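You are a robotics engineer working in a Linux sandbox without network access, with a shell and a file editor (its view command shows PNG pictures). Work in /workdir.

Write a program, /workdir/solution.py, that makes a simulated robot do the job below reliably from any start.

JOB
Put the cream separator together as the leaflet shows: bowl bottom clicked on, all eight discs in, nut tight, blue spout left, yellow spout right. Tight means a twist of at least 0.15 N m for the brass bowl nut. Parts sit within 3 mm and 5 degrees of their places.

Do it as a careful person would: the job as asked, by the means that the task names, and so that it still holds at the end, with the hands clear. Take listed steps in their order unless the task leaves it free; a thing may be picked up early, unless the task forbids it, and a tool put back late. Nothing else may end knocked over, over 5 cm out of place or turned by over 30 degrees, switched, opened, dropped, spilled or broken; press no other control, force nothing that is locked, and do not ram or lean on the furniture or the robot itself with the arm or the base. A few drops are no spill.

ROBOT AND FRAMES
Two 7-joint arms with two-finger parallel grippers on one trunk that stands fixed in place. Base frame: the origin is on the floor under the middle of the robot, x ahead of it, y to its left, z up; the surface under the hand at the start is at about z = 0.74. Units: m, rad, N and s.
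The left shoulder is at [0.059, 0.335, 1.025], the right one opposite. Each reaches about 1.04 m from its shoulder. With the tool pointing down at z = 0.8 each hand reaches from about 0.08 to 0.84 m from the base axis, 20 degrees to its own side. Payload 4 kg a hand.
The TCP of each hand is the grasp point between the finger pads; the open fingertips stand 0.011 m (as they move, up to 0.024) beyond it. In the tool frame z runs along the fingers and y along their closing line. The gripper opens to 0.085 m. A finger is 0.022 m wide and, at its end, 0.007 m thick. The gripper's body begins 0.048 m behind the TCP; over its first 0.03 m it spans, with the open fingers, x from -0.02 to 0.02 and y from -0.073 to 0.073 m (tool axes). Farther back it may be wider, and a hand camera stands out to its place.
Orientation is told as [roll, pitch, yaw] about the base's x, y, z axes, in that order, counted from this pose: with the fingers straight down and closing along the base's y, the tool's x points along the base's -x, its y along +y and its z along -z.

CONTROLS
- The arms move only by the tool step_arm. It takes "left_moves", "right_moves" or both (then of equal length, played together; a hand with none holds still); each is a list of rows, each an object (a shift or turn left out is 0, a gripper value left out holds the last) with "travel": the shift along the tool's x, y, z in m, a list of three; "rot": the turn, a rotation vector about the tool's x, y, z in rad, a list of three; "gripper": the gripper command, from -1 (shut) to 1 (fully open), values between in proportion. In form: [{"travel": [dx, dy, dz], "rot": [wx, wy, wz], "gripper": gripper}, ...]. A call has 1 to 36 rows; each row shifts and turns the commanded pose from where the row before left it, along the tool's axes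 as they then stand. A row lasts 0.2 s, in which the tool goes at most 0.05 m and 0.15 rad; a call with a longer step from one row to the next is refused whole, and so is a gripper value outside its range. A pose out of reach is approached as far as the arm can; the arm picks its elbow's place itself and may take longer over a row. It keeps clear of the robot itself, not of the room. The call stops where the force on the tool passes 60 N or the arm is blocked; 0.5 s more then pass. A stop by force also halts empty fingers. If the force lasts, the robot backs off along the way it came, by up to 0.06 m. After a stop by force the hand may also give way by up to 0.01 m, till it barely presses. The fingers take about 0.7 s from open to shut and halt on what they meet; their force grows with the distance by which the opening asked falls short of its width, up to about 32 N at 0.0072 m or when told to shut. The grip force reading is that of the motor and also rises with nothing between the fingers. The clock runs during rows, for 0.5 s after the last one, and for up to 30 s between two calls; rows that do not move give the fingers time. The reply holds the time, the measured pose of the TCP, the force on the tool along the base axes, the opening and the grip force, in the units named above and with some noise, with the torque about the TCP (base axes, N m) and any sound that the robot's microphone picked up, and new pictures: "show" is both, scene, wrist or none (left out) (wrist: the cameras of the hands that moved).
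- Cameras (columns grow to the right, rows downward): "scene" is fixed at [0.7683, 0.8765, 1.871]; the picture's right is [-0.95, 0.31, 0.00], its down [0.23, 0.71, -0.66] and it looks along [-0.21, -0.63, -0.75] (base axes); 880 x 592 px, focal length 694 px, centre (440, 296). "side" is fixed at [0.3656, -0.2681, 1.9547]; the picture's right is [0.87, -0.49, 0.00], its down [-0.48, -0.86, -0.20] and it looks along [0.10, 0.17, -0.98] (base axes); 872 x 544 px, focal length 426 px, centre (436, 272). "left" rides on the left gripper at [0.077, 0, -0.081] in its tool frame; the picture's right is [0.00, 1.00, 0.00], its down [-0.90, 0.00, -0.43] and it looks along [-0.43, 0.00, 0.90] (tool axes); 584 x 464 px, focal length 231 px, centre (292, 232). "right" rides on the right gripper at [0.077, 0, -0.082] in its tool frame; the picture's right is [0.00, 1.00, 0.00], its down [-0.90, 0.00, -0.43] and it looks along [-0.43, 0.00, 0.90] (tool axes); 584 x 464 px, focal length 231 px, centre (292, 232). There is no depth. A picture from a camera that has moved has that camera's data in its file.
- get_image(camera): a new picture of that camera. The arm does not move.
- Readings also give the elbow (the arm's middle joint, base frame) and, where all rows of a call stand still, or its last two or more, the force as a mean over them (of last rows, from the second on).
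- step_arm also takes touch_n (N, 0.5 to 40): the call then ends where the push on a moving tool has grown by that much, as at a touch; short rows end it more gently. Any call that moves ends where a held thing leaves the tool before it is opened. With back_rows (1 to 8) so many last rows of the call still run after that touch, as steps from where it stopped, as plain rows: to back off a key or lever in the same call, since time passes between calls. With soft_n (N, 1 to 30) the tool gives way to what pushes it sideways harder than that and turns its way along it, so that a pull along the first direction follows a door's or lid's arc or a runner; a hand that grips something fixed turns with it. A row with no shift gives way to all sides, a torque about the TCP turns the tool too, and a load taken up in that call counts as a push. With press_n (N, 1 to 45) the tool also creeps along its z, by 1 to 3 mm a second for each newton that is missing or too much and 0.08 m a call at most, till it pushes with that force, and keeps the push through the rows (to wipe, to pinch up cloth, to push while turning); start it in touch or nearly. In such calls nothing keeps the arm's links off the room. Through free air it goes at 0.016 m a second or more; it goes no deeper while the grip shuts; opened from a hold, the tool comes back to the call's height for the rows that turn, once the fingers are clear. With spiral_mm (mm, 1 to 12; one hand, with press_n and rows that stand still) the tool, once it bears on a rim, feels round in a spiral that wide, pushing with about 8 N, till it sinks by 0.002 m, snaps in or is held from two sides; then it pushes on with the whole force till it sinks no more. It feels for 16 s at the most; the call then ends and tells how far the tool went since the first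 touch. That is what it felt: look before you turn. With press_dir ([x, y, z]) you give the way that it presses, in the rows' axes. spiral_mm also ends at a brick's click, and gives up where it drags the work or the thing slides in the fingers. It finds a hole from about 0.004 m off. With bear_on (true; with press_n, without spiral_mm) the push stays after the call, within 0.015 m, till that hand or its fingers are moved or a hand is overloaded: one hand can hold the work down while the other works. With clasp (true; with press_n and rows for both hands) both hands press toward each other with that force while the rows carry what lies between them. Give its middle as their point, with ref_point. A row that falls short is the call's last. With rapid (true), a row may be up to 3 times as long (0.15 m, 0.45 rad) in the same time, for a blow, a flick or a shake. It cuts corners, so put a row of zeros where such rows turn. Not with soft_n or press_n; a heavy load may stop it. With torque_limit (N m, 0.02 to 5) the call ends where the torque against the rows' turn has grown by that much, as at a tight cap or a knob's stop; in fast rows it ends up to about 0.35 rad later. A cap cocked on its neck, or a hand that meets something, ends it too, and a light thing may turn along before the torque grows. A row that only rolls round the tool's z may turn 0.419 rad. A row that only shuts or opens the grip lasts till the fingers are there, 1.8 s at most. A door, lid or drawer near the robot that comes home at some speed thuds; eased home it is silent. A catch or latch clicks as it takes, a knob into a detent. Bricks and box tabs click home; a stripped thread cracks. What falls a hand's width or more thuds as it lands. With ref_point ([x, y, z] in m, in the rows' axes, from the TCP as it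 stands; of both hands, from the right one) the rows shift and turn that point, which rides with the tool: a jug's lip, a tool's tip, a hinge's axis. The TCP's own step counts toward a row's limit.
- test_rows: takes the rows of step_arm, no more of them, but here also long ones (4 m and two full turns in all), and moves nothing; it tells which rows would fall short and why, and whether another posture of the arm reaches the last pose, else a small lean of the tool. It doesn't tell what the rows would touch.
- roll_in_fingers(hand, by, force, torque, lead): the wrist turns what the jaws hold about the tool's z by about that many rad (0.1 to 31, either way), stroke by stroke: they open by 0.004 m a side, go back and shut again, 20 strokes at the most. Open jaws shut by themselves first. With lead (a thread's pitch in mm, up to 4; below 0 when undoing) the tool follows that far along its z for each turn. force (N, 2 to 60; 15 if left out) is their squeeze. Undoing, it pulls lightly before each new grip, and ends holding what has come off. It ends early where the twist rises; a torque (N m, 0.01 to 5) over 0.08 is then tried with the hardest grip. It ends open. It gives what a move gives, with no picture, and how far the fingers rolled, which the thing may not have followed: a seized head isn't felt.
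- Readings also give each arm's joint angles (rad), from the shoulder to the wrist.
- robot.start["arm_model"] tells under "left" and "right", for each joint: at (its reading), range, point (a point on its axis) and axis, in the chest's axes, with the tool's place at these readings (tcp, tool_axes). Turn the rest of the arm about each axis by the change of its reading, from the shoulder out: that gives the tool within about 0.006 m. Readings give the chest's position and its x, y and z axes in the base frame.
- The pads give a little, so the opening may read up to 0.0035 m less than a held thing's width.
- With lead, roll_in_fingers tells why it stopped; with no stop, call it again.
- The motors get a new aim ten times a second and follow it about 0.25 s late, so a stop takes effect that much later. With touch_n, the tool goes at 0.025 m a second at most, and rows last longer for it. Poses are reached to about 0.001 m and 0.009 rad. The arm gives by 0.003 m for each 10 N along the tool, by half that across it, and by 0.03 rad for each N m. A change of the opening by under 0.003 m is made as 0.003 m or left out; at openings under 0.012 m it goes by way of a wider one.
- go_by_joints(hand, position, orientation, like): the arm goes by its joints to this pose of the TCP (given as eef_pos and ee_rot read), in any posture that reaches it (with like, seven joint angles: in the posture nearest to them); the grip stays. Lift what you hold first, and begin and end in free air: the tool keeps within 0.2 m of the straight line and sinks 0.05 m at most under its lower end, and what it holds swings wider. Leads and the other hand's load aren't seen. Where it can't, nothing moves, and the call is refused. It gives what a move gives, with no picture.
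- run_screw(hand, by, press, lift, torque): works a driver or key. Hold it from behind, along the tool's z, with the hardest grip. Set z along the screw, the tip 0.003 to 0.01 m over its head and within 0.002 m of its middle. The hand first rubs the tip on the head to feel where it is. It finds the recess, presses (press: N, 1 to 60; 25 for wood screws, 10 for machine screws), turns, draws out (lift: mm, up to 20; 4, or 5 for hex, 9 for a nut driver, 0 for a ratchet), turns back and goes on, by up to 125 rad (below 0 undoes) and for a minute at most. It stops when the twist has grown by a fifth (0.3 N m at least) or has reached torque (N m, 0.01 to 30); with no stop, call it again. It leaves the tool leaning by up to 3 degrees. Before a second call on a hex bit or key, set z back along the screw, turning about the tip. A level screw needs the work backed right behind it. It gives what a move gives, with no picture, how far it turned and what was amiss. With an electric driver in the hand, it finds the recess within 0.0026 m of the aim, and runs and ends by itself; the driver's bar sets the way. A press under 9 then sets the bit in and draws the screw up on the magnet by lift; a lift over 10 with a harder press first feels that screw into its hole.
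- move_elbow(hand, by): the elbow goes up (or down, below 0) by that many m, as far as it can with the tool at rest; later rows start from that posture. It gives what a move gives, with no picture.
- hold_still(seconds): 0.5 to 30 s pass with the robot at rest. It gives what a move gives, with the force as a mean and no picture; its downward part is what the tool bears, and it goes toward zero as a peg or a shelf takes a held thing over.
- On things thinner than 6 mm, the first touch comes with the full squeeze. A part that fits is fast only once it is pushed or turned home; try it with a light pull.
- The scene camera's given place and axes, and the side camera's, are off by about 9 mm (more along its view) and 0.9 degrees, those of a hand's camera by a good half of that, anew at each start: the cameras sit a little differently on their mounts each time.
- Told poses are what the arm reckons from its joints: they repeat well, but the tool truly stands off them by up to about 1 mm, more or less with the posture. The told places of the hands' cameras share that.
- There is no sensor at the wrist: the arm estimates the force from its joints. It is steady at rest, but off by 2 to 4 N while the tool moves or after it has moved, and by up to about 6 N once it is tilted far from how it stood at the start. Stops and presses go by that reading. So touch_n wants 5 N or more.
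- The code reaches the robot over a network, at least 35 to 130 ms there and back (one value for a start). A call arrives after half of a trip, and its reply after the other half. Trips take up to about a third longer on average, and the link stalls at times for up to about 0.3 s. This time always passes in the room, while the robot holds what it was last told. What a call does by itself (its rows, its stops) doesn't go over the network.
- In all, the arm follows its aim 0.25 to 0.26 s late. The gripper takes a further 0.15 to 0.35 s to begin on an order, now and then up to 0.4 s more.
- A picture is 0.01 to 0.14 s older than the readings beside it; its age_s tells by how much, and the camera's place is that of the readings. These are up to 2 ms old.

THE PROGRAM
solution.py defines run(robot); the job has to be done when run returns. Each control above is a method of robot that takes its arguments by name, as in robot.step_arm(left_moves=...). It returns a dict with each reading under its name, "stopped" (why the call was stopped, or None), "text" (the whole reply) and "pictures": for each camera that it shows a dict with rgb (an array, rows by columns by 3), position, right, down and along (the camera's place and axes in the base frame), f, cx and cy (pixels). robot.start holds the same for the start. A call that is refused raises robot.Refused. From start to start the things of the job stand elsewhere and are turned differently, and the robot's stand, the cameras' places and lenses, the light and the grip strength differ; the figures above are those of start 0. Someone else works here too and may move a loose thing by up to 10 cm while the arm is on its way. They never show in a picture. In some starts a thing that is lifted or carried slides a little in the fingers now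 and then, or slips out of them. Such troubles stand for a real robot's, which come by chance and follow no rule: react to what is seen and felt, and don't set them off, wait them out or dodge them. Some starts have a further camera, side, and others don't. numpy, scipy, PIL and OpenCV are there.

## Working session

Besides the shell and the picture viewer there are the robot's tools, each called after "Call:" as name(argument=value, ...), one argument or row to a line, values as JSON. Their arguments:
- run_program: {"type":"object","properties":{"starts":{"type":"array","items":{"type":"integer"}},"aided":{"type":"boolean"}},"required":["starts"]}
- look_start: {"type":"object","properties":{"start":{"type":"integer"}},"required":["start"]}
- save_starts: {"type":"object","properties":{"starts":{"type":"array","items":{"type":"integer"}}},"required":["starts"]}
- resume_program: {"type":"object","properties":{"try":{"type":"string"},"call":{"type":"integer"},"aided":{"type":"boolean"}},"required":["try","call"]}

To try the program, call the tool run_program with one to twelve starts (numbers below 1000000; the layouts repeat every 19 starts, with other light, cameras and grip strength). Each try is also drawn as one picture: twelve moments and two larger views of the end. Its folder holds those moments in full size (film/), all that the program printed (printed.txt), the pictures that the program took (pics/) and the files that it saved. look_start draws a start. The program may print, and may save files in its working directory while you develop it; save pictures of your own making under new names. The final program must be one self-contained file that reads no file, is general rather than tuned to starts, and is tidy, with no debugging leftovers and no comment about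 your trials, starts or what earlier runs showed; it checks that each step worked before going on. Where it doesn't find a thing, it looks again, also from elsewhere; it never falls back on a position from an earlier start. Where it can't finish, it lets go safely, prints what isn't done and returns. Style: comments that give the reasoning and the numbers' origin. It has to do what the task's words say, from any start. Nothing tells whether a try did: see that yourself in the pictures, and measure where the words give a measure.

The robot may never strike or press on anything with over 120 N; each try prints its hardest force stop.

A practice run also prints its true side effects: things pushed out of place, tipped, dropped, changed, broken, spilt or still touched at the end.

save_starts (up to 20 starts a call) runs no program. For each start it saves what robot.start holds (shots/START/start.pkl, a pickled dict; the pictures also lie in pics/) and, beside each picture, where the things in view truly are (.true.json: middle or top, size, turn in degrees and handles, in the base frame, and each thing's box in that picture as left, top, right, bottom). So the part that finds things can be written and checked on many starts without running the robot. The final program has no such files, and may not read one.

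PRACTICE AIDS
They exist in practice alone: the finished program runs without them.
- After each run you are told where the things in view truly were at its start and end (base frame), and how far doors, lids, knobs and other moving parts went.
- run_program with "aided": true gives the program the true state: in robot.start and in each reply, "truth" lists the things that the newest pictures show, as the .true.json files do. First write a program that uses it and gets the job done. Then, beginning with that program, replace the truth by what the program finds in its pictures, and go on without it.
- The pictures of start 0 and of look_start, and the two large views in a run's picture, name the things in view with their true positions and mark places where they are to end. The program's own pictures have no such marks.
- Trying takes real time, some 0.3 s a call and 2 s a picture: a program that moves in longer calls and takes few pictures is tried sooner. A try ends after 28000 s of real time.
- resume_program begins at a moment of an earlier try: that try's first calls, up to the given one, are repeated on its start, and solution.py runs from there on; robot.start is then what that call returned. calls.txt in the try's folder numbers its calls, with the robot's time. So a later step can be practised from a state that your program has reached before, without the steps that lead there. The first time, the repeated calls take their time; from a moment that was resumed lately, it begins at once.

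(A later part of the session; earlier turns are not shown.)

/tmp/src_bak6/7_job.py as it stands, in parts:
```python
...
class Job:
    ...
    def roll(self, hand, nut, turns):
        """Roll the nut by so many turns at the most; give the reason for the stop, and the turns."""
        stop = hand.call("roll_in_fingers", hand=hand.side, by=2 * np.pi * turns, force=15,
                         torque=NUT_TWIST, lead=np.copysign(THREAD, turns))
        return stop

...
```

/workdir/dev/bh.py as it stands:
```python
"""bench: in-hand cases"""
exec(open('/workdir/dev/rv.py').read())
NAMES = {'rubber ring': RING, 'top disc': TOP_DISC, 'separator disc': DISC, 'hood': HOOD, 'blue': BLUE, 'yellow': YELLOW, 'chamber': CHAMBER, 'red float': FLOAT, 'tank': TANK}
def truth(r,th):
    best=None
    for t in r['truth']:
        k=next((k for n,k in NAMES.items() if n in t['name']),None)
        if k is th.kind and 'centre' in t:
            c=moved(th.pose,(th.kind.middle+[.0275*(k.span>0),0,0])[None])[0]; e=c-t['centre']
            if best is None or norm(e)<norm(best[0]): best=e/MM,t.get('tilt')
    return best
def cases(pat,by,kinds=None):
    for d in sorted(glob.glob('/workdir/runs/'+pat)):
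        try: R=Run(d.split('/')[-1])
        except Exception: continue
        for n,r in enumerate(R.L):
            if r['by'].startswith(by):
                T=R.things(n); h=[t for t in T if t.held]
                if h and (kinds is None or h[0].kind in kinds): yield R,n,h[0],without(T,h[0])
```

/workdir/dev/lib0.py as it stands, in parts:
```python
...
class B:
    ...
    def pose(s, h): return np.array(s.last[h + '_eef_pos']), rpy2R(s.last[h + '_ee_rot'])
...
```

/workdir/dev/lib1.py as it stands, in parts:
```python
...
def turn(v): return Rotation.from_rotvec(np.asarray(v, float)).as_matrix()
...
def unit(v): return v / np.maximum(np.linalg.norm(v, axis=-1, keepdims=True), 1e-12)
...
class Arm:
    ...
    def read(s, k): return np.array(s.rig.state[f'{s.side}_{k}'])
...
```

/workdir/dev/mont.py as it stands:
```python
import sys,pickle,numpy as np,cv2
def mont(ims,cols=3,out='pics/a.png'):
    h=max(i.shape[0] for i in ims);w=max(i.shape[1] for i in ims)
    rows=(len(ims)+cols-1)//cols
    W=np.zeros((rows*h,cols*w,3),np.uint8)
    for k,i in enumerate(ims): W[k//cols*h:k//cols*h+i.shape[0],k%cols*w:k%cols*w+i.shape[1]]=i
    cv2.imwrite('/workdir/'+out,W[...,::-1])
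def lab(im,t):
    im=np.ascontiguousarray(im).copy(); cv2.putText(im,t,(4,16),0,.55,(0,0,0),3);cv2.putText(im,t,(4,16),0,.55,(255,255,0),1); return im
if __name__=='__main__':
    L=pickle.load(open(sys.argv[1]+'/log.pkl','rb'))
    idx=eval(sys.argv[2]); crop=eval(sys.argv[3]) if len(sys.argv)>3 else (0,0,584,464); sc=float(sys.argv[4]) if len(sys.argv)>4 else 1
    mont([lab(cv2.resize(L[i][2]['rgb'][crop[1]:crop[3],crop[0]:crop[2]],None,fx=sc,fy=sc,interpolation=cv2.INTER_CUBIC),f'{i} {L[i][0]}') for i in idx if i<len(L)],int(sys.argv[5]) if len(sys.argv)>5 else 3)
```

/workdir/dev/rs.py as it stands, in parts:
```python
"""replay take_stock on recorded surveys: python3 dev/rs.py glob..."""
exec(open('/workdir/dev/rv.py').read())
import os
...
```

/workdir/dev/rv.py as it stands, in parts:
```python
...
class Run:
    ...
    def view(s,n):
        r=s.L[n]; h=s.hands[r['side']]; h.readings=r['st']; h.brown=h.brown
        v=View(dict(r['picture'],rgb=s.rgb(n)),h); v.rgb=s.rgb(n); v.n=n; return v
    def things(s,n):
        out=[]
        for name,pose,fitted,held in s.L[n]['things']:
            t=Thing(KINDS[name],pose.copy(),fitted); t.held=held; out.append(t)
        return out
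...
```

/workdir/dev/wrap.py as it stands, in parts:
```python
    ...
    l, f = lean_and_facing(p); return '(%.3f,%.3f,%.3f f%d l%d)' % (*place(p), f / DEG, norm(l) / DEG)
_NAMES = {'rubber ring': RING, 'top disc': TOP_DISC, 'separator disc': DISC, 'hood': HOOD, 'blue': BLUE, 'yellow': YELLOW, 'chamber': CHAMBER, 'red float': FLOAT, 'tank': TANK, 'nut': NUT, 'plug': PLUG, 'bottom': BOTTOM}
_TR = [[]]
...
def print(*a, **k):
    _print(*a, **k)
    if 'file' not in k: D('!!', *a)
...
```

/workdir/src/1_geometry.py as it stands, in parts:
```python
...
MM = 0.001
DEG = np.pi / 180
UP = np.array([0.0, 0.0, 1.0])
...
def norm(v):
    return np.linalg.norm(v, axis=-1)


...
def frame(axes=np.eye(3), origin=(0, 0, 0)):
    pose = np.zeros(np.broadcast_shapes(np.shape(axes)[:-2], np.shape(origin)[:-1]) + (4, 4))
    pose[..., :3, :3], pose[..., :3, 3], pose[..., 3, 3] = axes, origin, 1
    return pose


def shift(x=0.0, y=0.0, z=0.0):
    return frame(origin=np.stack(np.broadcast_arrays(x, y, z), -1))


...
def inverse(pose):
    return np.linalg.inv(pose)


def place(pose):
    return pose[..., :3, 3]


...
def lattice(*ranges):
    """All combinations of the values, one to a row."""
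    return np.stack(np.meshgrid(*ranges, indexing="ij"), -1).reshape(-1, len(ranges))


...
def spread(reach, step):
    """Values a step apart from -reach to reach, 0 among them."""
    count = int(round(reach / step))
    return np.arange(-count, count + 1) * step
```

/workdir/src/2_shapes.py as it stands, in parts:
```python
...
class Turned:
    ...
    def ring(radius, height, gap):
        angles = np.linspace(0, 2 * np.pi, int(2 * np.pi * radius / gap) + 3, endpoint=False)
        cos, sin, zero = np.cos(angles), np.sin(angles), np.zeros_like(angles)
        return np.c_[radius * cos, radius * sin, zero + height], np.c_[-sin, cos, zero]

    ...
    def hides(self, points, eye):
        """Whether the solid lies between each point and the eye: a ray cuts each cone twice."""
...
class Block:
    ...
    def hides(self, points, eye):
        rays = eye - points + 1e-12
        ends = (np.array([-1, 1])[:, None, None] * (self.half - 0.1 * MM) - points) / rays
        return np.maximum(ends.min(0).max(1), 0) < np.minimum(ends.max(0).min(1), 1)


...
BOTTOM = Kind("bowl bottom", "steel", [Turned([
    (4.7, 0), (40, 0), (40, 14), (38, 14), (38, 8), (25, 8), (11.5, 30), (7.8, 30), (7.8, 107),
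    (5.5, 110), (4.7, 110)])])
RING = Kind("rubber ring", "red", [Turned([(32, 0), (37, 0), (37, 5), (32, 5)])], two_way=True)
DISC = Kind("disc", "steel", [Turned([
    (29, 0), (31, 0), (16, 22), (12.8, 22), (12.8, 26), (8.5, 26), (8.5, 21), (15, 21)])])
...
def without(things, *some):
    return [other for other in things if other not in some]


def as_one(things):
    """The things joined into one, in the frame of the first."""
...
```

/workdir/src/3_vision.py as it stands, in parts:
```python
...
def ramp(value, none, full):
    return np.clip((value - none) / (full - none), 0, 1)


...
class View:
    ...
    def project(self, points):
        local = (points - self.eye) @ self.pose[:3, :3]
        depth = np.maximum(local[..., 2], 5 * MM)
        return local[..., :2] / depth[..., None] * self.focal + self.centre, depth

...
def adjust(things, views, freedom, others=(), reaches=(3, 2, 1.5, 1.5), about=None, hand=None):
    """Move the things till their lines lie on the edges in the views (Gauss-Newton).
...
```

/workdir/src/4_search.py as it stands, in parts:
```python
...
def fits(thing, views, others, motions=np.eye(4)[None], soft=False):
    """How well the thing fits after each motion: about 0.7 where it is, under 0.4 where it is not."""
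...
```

View /tmp/o.png

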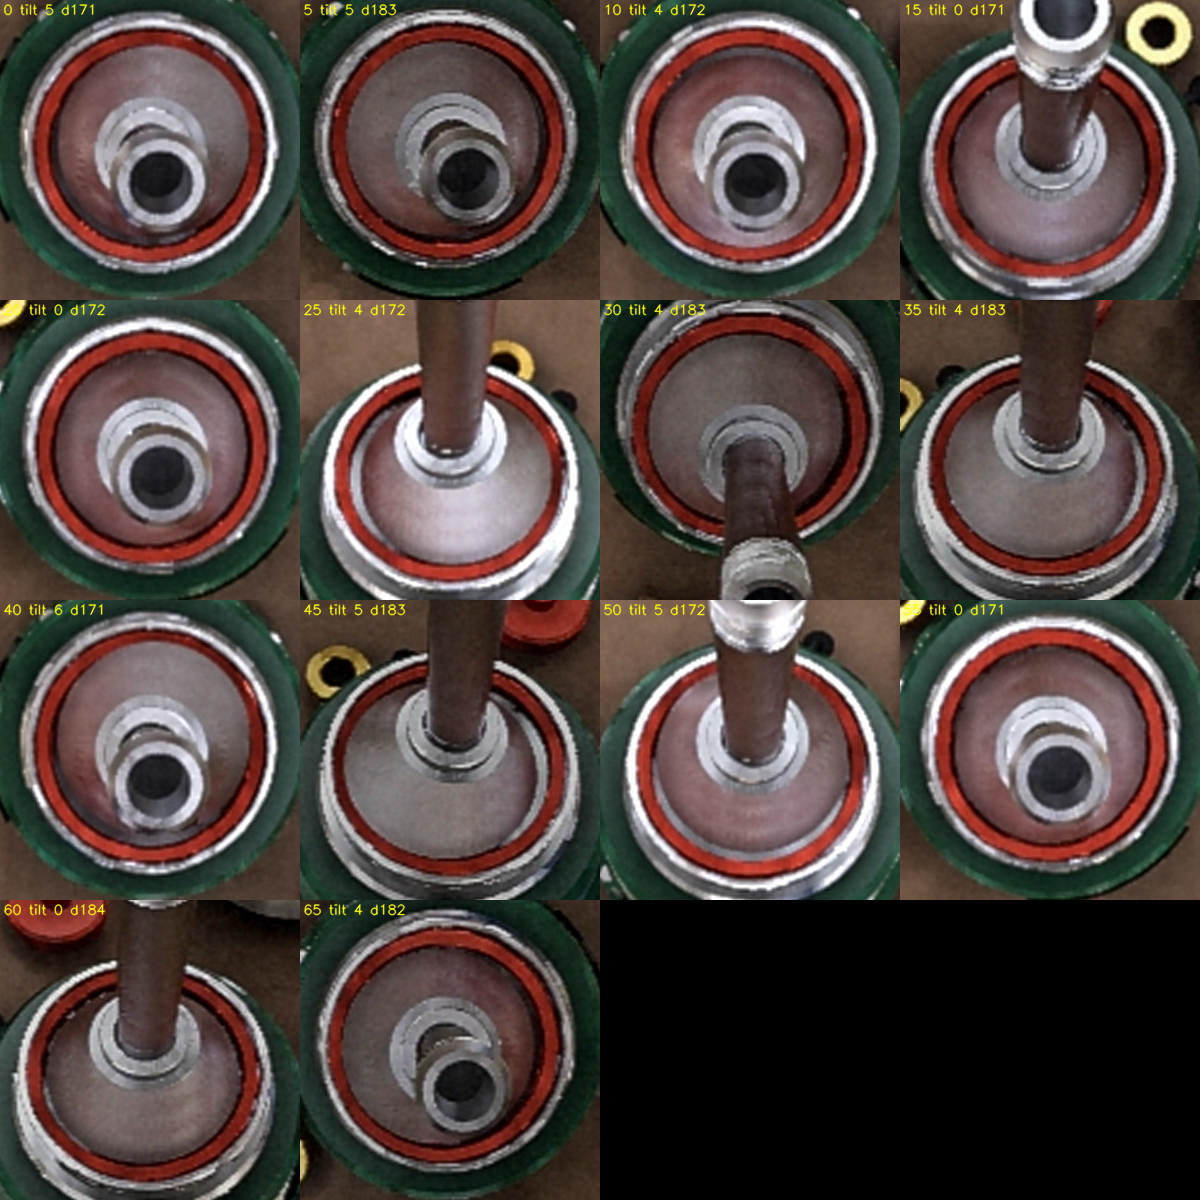

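```bash
cd /workdir; cat > /tmp/a.py <<'E'
exec(open('/workdir/dev/rv.py').read())
np.set_printoptions(precision=1)
R=Run('027_start66')
def widths(v,ring,others):
    a=np.arange(0,360,10)*DEG; out=np.c_[np.cos(a),np.sin(a),0*a]; rs=np.arange(29,40.1,.25)
    P=place(ring.pose)+5*MM*UP+out[:,None]*rs[:,None]*MM
    px=v.project(P)[0].astype(np.float32)
    im=cv2.remap(np.float32(v.image),px,None,cv2.INTER_LINEAR)
    red=im[...,0]-(im[...,1]+im[...,2])/2
    ok=v.read(v.free,px).all(1)
    mid=P[:,len(rs)//2]
    for o in others: ok&=~o.hides(mid,v.eye)&~o.hides(P[:,12],v.eye)
    top=np.median(red.max(1)[ok])
    w=(ramp(red,.35*top,.65*top)).sum(1)*.25
    return a,np.where(ok,w,np.nan)
for n in range(len(R.L)):
    T=R.things(n); d=next(t for t in T if t.fitted and t.kind is DISC); v=R.view(n); ring=next(t for t in T if t.kind is RING)
    t=min((t for t in R.L[n]['truth'] if 'separator disc' in t['name']), key=lambda t: norm(t['centre'] - d.middle))
    others=without(T,d)
    neck=frame(origin=place(d.pose)+24*MM*UP)
    res=[]
    sl=shift(*lattice(spread(1.2*MM,.4*MM),spread(1.2*MM,.4*MM)).T)
    lev=fits(d,[v],others,sl).max()
    for a in np.arange(0,360,30)*DEG:
        h=replace(d,pose=shift(z=1.2*MM)@neck@turn(4.7*DEG*np.array([np.sin(a),-np.cos(a),0]))@inverse(neck)@d.pose)
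        res.append(fits(h,[v],others,sl).max())
    a,w=widths(v,ring,[x for x in T if x.kind is BOTTOM])
    k=np.isfinite(w); c=np.linalg.lstsq(np.c_[np.ones(k.sum()),np.cos(a[k]),np.sin(a[k])],w[k],rcond=None)[0]
    sm=np.nanmean([np.roll(w,s) for s in range(-2,3)],0)
    print(n,'T',t['tilt'],'elev %d'%(np.arcsin(unit(v.eye-d.middle)[2])/DEG),'lev %.2f tilt %.2f d %+.2f @%d'%(lev,max(res),max(res)-lev,30*np.argmax(res)),'| w %.1f amp %.1f @%d  min %.1f med %.1f'%(c[0],norm(c[1:]),np.arctan2(-c[2],-c[1])/DEG%360,np.nanmin(sm),np.nanmedian(sm)))
E
python3 /tmp/a.py 2>/dev/null
```

```text
0 T 5 elev 86 lev 0.55 tilt 0.66 d +0.11 @60 | w 4.5 amp 0.8 @51  min 3.0 med 4.9
1 T 5 elev 87 lev 0.63 tilt 0.70 d +0.06 @90 | w 4.7 amp 0.5 @44  min 3.9 med 4.7
2 T 5 elev 63 lev 0.52 tilt 0.64 d +0.13 @60 | w 4.3 amp 0.4 @27  min 2.3 med 4.5
3 T 5 elev 85 lev 0.55 tilt 0.66 d +0.10 @60 | w 4.9 amp 0.4 @4  min 4.1 med 4.9
4 T 5 elev 63 lev 0.57 tilt 0.65 d +0.09 @30 | w 4.8 amp 0.5 @81  min 3.6 med 4.8
5 T 5 elev 85 lev 0.59 tilt 0.68 d +0.09 @30 | w 4.8 amp 0.4 @31  min 4.3 med 4.7
6 T 5 elev 56 lev 0.54 tilt 0.65 d +0.11 @30 | w 4.9 amp 0.3 @308  min 2.8 med 4.9
7 T 4 elev 80 lev 0.65 tilt 0.66 d +0.01 @270 | w 4.7 amp 0.3 @291  min 3.9 med 4.7
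8 T 4 elev 87 lev 0.66 tilt 0.70 d +0.04 @270 | w 4.7 amp 0.2 @264  min 4.0 med 4.7
9 T 4 elev 62 lev 0.65 tilt 0.70 d +0.05 @270 | w 4.2 amp 0.1 @256  min 3.7 med 4.3
10 T 4 elev 86 lev 0.61 tilt 0.72 d +0.11 @270 | w 4.7 amp 0.1 @14  min 4.4 med 4.7
11 T 4 elev 62 lev 0.60 tilt 0.65 d +0.05 @330 | w 4.4 amp 0.3 @244  min 3.5 med 4.5
12 T 4 elev 86 lev 0.62 tilt 0.68 d +0.06 @300 | w 4.7 amp 0.1 @351  min 4.5 med 4.7
13 T 0 elev 80 lev 0.69 tilt 0.69 d -0.00 @60 | w 4.6 amp 0.1 @278  min 3.2 med 4.6
14 T 0 elev 71 lev 0.65 tilt 0.67 d +0.02 @120 | w 4.7 amp 0.1 @226  min 4.4 med 4.7
15 T 0 elev 75 lev 0.58 tilt 0.60 d +0.02 @0 | w 4.6 amp 0.5 @251  min 3.9 med 4.4
16 T 0 elev 87 lev 0.75 tilt 0.73 d -0.02 @150 | w 4.8 amp 0.3 @289  min 4.3 med 4.8
17 T 0 elev 75 lev 0.65 tilt 0.64 d -0.01 @90 | w 4.7 amp 0.3 @167  min 4.1 med 4.6
18 T 0 elev 86 lev 0.74 tilt 0.71 d -0.03 @300 | w 4.9 amp 0.2 @245  min 4.5 med 4.9
19 T 0 elev 75 lev 0.64 tilt 0.64 d -0.00 @60 | w 4.5 amp 0.1 @112  min 4.0 med 4.6
20 T 0 elev 87 lev 0.73 tilt 0.73 d -0.00 @300 | w 4.8 amp 0.1 @349  min 4.5 med 4.8
21 T 0 elev 76 lev 0.59 tilt 0.60 d +0.01 @90 | w 4.5 amp 0.1 @203  min 4.1 med 4.5
22 T 0 elev 86 lev 0.75 tilt 0.73 d -0.02 @300 | w 4.8 amp 0.2 @59  min 4.4 med 4.9
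23 T 4 elev 75 lev 0.59 tilt 0.63 d +0.04 @300 | w 4.4 amp 0.3 @319  min 3.3 med 4.5
24 T 4 elev 86 lev 0.68 tilt 0.73 d +0.06 @300 | w 4.8 amp 0.5 @299  min 3.7 med 4.9
25 T 4 elev 62 lev 0.64 tilt 0.72 d +0.08 @300 | w 4.3 amp 0.8 @253  min 2.4 med 4.5
26 T 4 elev 86 lev 0.65 tilt 0.69 d +0.04 @270 | w 4.7 amp 0.4 @294  min 3.9 med 4.8
27 T 4 elev 62 lev 0.66 tilt 0.69 d +0.03 @300 | w 4.4 amp 0.6 @256  min 2.8 med 4.4
28 T 4 elev 86 lev 0.62 tilt 0.67 d +0.05 @300 | w 4.7 amp 0.3 @334  min 3.9 med 4.7
29 T 4 elev 81 lev 0.57 tilt 0.60 d +0.03 @60 | w 4.6 amp 0.1 @115  min 2.5 med 4.5
30 T 4 elev 70 lev 0.62 tilt 0.62 d +0.00 @30 | w 4.8 amp 0.2 @94  min 4.2 med 4.8
31 T 0 elev 62 lev 0.69 tilt 0.66 d -0.03 @30 | w 4.5 amp 0.6 @150  min 3.5 med 4.5
32 T 0 elev 87 lev 0.69 tilt 0.66 d -0.03 @240 | w 4.8 amp 0.5 @119  min 4.2 med 4.8
33 T 4 elev 75 lev 0.57 tilt 0.63 d +0.06 @90 | w 4.7 amp 0.1 @245  min 4.3 med 4.7
34 T 4 elev 86 lev 0.68 tilt 0.72 d +0.04 @60 | w 4.9 amp 0.6 @18  min 4.0 med 4.9
35 T 4 elev 63 lev 0.56 tilt 0.65 d +0.10 @30 | w 4.5 amp 0.3 @78  min 3.8 med 4.6
36 T 4 elev 85 lev 0.54 tilt 0.62 d +0.09 @60 | w 4.9 amp 0.4 @351  min 4.5 med 4.9
37 T 6 elev 70 lev 0.58 tilt 0.66 d +0.07 @90 | w 4.1 amp 1.1 @80  min 2.4 med 4.6
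38 T 6 elev 72 lev 0.47 tilt 0.55 d +0.08 @60 | w 3.8 amp 1.8 @72  min 1.0 med 4.5
39 T 6 elev 62 lev 0.61 tilt 0.62 d +0.01 @60 | w 3.8 amp 1.1 @64  min 1.2 med 4.2
40 T 6 elev 86 lev 0.57 tilt 0.70 d +0.13 @90 | w 4.3 amp 1.4 @65  min 2.0 med 4.9
41 T 6 elev 63 lev 0.62 tilt 0.66 d +0.04 @60 | w 3.9 amp 1.1 @75  min 1.7 med 4.3
42 T 6 elev 86 lev 0.54 tilt 0.70 d +0.16 @60 | w 4.3 amp 1.4 @71  min 2.5 med 4.8
43 T 5 elev 81 lev 0.56 tilt 0.67 d +0.11 @90 | w 4.3 amp 0.6 @52  min 0.0 med 4.5
44 T 5 elev 85 lev 0.53 tilt 0.64 d +0.11 @90 | w 4.3 amp 1.1 @88  min 2.6 med 4.7
45 T 5 elev 63 lev 0.54 tilt 0.65 d +0.11 @90 | w 4.2 amp 0.9 @89  min 2.3 med 4.6
46 T 5 elev 85 lev 0.57 tilt 0.63 d +0.06 @90 | w 4.5 amp 0.8 @72  min 3.1 med 4.7
47 T 5 elev 85 lev 0.46 tilt 0.60 d +0.14 @90 | w 4.6 amp 0.9 @88  min 3.0 med 4.9
48 T 5 elev 63 lev 0.53 tilt 0.62 d +0.09 @90 | w 4.5 amp 0.7 @118  min 3.3 med 4.6
49 T 5 elev 85 lev 0.55 tilt 0.67 d +0.12 @90 | w 4.7 amp 0.4 @72  min 4.0 med 4.8
50 T 5 elev 70 lev 0.58 tilt 0.66 d +0.08 @0 | w 4.1 amp 0.5 @19  min 3.2 med 4.2
51 T 5 elev 86 lev 0.57 tilt 0.70 d +0.13 @0 | w 4.3 amp 1.5 @26  min 1.9 med 4.7
52 T 0 elev 63 lev 0.61 tilt 0.58 d -0.03 @300 | w 4.6 amp 0.4 @36  min 2.6 med 4.7
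53 T 0 elev 85 lev 0.62 tilt 0.61 d -0.02 @240 | w 4.7 amp 0.7 @44  min 3.9 med 4.6
54 T 0 elev 75 lev 0.56 tilt 0.59 d +0.03 @90 | w 4.6 amp 0.3 @31  min 4.2 med 4.6
55 T 0 elev 87 lev 0.76 tilt 0.72 d -0.04 @180 | w 4.9 amp 0.5 @17  min 4.2 med 4.8
56 T 0 elev 75 lev 0.59 tilt 0.63 d +0.04 @90 | w 4.6 amp 0.2 @53  min 4.2 med 4.6
57 T 0 elev 86 lev 0.75 tilt 0.72 d -0.03 @180 | w 4.8 amp 0.6 @10  min 4.2 med 4.7
58 T 4 elev 75 lev 0.61 tilt 0.68 d +0.06 @60 | w 4.6 amp 0.3 @22  min 4.2 med 4.7
59 T 4 elev 86 lev 0.66 tilt 0.71 d +0.05 @30 | w 4.7 amp 0.8 @29  min 3.7 med 4.8
60 T 0 elev 63 lev 0.61 tilt 0.58 d -0.02 @0 | w 4.7 amp 0.4 @76  min 3.7 med 4.8
61 T 0 elev 85 lev 0.66 tilt 0.59 d -0.07 @30 | w 4.8 amp 0.6 @35  min 4.2 med 4.8
62 T 6 elev 75 lev 0.57 tilt 0.62 d +0.05 @330 | w 3.8 amp 1.3 @339  min 1.3 med 4.5
63 T 6 elev 87 lev 0.59 tilt 0.68 d +0.09 @300 | w 4.3 amp 1.1 @324  min 2.6 med 4.7
64 T 4 elev 71 lev 0.54 tilt 0.58 d +0.04 @0 | w 4.3 amp 0.5 @351  min 2.8 med 4.4
65 T 4 elev 85 lev 0.48 tilt 0.56 d +0.07 @0 | w 4.6 amp 0.8 @351  min 3.7 med 4.8
66 T 0 elev 63 lev 0.46 tilt 0.50 d +0.04 @330 | w 4.4 amp 0.5 @345  min 0.8 med 4.6
67 T 0 elev 85 lev 0.61 tilt 0.67 d +0.06 @0 | w 4.7 amp 0.6 @356  min 4.0 med 4.8
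68 T 5 elev 75 lev 0.56 tilt 0.67 d +0.11 @300 | w 4.1 amp 1.1 @314  min 1.9 med 4.7
69 T 5 elev 87 lev 0.63 tilt 0.72 d +0.09 @300 | w 4.6 amp 1.1 @317  min 2.9 med 4.7
```

```bash
cd /workdir; cat dev/pl.py; cat > /tmp/a.py <<'E'
exec(open('/workdir/dev/rv.py').read())
R=Run('027_start66')
def hang_poses(d,ang=4.7,up=1.2):
    neck=frame(origin=place(d.pose)+24*MM*UP); a=np.arange(0,360,30)*DEG
    return shift(z=up*MM)@neck@turn(ang*DEG*np.c_[np.sin(a),-np.cos(a),0*a])@inverse(neck)@d.pose
groups=[];last=None
for n in range(len(R.L)):
    T=R.things(n); d=next(t for t in T if t.fitted and t.kind is DISC); v=R.view(n)
    t=min((t for t in R.L[n]['truth'] if 'separator disc' in t['name']), key=lambda t: norm(t['centre'] - d.middle))
    parts=[x for x in T if x.fitted and x.kind in (BOTTOM,)]; w=as_one(parts); s=replace(w); adjust([s],[v],[1.5*MM,1.5*MM,0,0,0,0],without(T,*parts),(4,2,1.5,1.5))
    ch=s.pose@inverse(w.pose)
    for x in T:
        if x.fitted: x.pose=ch@x.pose
    others=without(T,d); out=[]
    for reach in (1.2,):
        sl=shift(*lattice(spread(reach*MM,.3*MM),spread(reach*MM,.3*MM)).T)
        sc=np.array([fits(replace(d,pose=p),[v],others,sl).max() for p in [d.pose,*hang_poses(d)]]); out.append(sc)
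    key=(t['tilt'],tuple(np.round(t['centre'],4)))
    e=np.arcsin(unit(v.eye-d.middle)[2])/DEG
    if key!=last: groups.append([])
    last=key; groups[-1].append((n,t['tilt'],e,out[0],place(ch)[:2]/MM))
for g in groups:
    m=np.mean([x[3] for x in g],0)
    print(g[0][0],'T',g[0][1],'pooled %+.3f @%3d'%(m[1:].max()-m[0],30*m[1:].argmax()),' | ',' '.join('%d:%+.2f'%(x[2],x[3][1:].max()-x[3][0]) for x in g), g[-1][4])
E
python3 /tmp/a.py
```

```text
"""planner replay"""
exec(open('/workdir/dev/bh.py').read())
def desc(p):
    l, f = lean_and_facing(p); return '(%.3f,%.3f,%.3f f%d l%d)' % (*place(p), f / DEG, norm(l) / DEG)
def mkscene(T):
    b=next(t for t in T if t.kind is BASE); T.sort(key=lambda t:t is not b); x,y=place(b.pose)[:2]
    return Scene(np.float32([(x-.24,y-.635),(x+.435,y-.635),(x+.435,y+.635),(x-.24,y+.635)]),T)
def mkhands(R=None):
    hs=[]
    for s in ('left','right'):
        h=Hand(None,{s+'_ee_rot':[0,0,0],s+'_eef_pos':[0,0,0]},s); h.pose=h.home; h.readings={s+'_joint angles':[0]*7,s+'_opening':.085}; h.camera=R.hands[s].camera if R else None; hs.append(h)
    return hs
def topview(sc,path='/tmp/o.png'):
    im=np.full((800,1400,3),230,np.uint8); f=lambda p:np.c_[700-p[:,1]*1000,1100-p[:,0]*1000].astype(np.int32)
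    cv2.polylines(im,[f(sc.table)],True,(0,0,0))
    for t in sc.things:
        p=f(t.footprint()[:,0]); cv2.polylines(im,[p],True,(200,0,0)); cv2.putText(im,t.kind.name[:9],tuple(int(a) for a in p.mean(0)-(25,0)),0,.4,(0,0,0))
    cv2.imwrite(path,cv2.resize(im[100:],None,fx=.7,fy=.7,interpolation=cv2.INTER_AREA))
0 T 5 pooled +0.068 @ 60  |  87:+0.09 87:+0.07 62:+0.08 85:+0.06 63:+0.07 85:+0.04 56:+0.07 [ 1.5 -0.2]
7 T 4 pooled +0.046 @270  |  80:-0.00 87:+0.04 62:+0.04 87:+0.09 63:+0.06 86:+0.06 [-0.6 -0.5]
13 T 0 pooled -0.025 @120  |  80:-0.03 71:+0.01 [-0.3 -0.3]
15 T 0 pooled +0.010 @ 60  |  75:+0.03 87:-0.01 [-0.   0.1]
17 T 0 pooled -0.034 @120  |  76:-0.02 86:-0.03 [-0.  -0.6]
19 T 0 pooled -0.006 @ 90  |  75:+0.01 87:-0.00 76:+0.01 87:-0.01 [ 0.3 -0.6]
23 T 4 pooled +0.049 @300  |  76:+0.04 87:+0.04 63:+0.07 86:+0.07 62:+0.04 86:+0.04 [ 0.5 -0.5]
29 T 4 pooled +0.016 @ 60  |  81:+0.04 71:-0.01 [1.7 0.8]
31 T 0 pooled -0.040 @270  |  62:-0.01 87:-0.02 [-0.9  1.1]
33 T 4 pooled +0.037 @ 60  |  75:+0.04 87:+0.03 62:+0.05 86:+0.06 [ 1.8 -2.1]
37 T 6 pooled +0.084 @ 60  |  71:+0.08 72:+0.09 62:+0.02 87:+0.14 63:+0.03 87:+0.14 [-1.3  1.5]
43 T 5 pooled +0.087 @ 90  |  81:+0.09 86:+0.10 62:+0.10 85:+0.06 85:+0.11 [1.4 0.5]
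48 T 5 pooled +0.072 @120  |  63:+0.06 86:+0.09 [ 2.2 -1.4]
50 T 5 pooled +0.098 @  0  |  70:+0.09 86:+0.11 [-0.6  0.7]
52 T 0 pooled -0.025 @ 90  |  63:-0.01 86:+0.01 76:+0.02 87:-0.04 75:+0.06 86:-0.02 [ 0.9 -0. ]
58 T 4 pooled +0.055 @ 30  |  75:+0.06 87:+0.06 [ 0.3 -0.7]
60 T 0 pooled -0.002 @240  |  64:+0.02 86:-0.01 [1.3 2.4]
62 T 6 pooled +0.070 @330  |  75:+0.05 87:+0.09 [ 0.2 -0.2]
64 T 4 pooled +0.024 @  0  |  71:+0.03 85:+0.05 [ 1.5 -2.2]
66 T 0 pooled +0.004 @330  |  63:+0.03 86:-0.00 [1.6 0.5]
68 T 5 pooled +0.100 @300  |  76:+0.10 87:+0.10 [0.9 0. ]
```

```bash
cd /workdir; for d in runs/02[0-5]*; do grep -H -B2 -A3 -E "left the tool" $d/dev.txt | grep -E "left the tool|FOUND" | grep -v "\['" | cut -c6-170; done; grep -n -B1 -A2 "left the" runs/025_start67/calls.txt | cut -c1-250
```

```text
020_start34/dev.txt:[294|354] !! disc: stopped in row 5 (left hand): the held thing left the tool; the commanded pose is now the measured one
020_start34/dev.txt-[306|366]   FOUND [('disc', array([488.8, 140.7, 754.2]), 6, True)]
020_start38/dev.txt:[416|535] !! disc: stopped in row 1 (right hand): the held thing left the tool; the commanded pose is now the measured one
020_start38/dev.txt:[417|536] !! Gave up: stopped in row 2 (right hand): the held thing left the tool; the commanded pose is now the measured one. Not done: disc, di
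022_start39/dev.txt:[169|326] !! rubber ring: stopped in row 18 (right hand): the held thing left the tool; the commanded pose is now the measured one
022_start39/dev.txt:[216|428] !! rubber ring: stopped in row 2 (left hand): the held thing left the tool; the commanded pose is now the measured one
022_start39/dev.txt-[230|460]   FOUND [('rubber ring', array([ 802.3, -172.8,  742.5]), 0, False)]
022_start39/dev.txt:[617|1129] !! hood: stopped in row 4 (left hand): the held thing left the tool; the commanded pose is now the measured one
022_start39/dev.txt-[630|1139]   FOUND [('hood', array([685.7, 206.2, 784. ]), 0, False)]
022_start44/dev.txt:[143|236] !! rubber ring: stopped in row 4 (left hand): the held thing left the tool; the commanded pose is now the measured one
022_start44/dev.txt-[158|263]   FOUND [('rubber ring', array([509.9, 481.7, 742.5]), 0, False)]
022_start44/dev.txt:[527|943] !! disc: stopped in row 4 (right hand): the held thing left the tool; the commanded pose is now the measured one
022_start44/dev.txt-[544|959]   FOUND [('disc', array([276.2, 398.4, 753. ]), 0, False)]
022_start44/dev.txt:[952|1736] !! float chamber: stopped in row 4 (right hand): the held thing left the tool; the commanded pose is now the measured one
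022_start44/dev.txt-[966|1746]   FOUND [('float chamber', array([ 611.3, -210. ,  760. ]), 0, False)]
023_start39/dev.txt:[530|967] !! disc: stopped in row 15 (right hand): the held thing left the tool; the commanded pose is now the measured one
023_start39/dev.txt-[548|993]   FOUND [('disc', array([423.3, -95.7, 753. ]), 0, False)]
023_start39/dev.txt:[643|1131] !! disc: stopped in row 1 (right hand): the held thing left the tool; the commanded pose is now the measured one
023_start47/dev.txt:[783|1750] !! nut: stopped in row 1 (right hand): the held thing left the tool; the commanded pose is now the measured one
024_start49/dev.txt:[639|1617] !! hood: stopped in row 4 (left hand): the held thing left the tool; the commanded pose is now the measured one
024_start49/dev.txt-[657|1651]   FOUND [('hood', array([520.6, 432.3, 775.5]), 118, False)]
024_start49/dev.txt:[1058|2845] !! yellow spout: stopped in row 11 (right hand): the held thing left the tool; the commanded pose is now the measured one
024_start49/dev.txt-[1071|2856]   FOUND [('yellow spout', array([ 506.6, -321.9,  756. ]), 180, False)]
024_start56/dev.txt:[715|1741] !! nut: stopped in row 5 (left hand): the held thing left the tool; the commanded pose is now the measured one
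024_start56/dev.txt-[730|1761]   FOUND [('nut', array([608.9, 102.1, 744.9]), 0, False)]
025_start67/dev.txt:[627|1125] !! disc: stopped in row 18 (left hand): the held thing left the tool; the commanded pose is now the measured one
025_start67/dev.txt-[681|1195]   FOUND [('disc', array([488.2,  69.6, 842. ]), 0, False)]
025_start67/dev.txt-[735|1266]   FOUND [('disc', array([488.2,  69.6, 842. ]), 0, False)]
025_start72/dev.txt:[1092|2352] !! plug: stopped in row 13 (left hand): the held thing left the tool; the commanded pose is now the measured one
025_start72/dev.txt-[1116|2379]   FOUND [('plug', array([ 478.8, -207.8,  749. ]), 85, False)]
025_start74/dev.txt:[1022|2211] !! float: stopped in row 4 (right hand): the held thing left the tool; the commanded pose is now the measured one
025_start74/dev.txt-[1034|2222]   FOUND [('float', array([ 593.8, -108.5,  750.5]), 180, False)]
025_start76/dev.txt:[344|593] !! disc: stopped in row 9 (right hand): the held thing left the tool; the commanded pose is now the measured one
025_start76/dev.txt-[380|662]   FOUND [('bowl bottom', array([ 638.4, -131.4,  862. ]), 0, False)]
```

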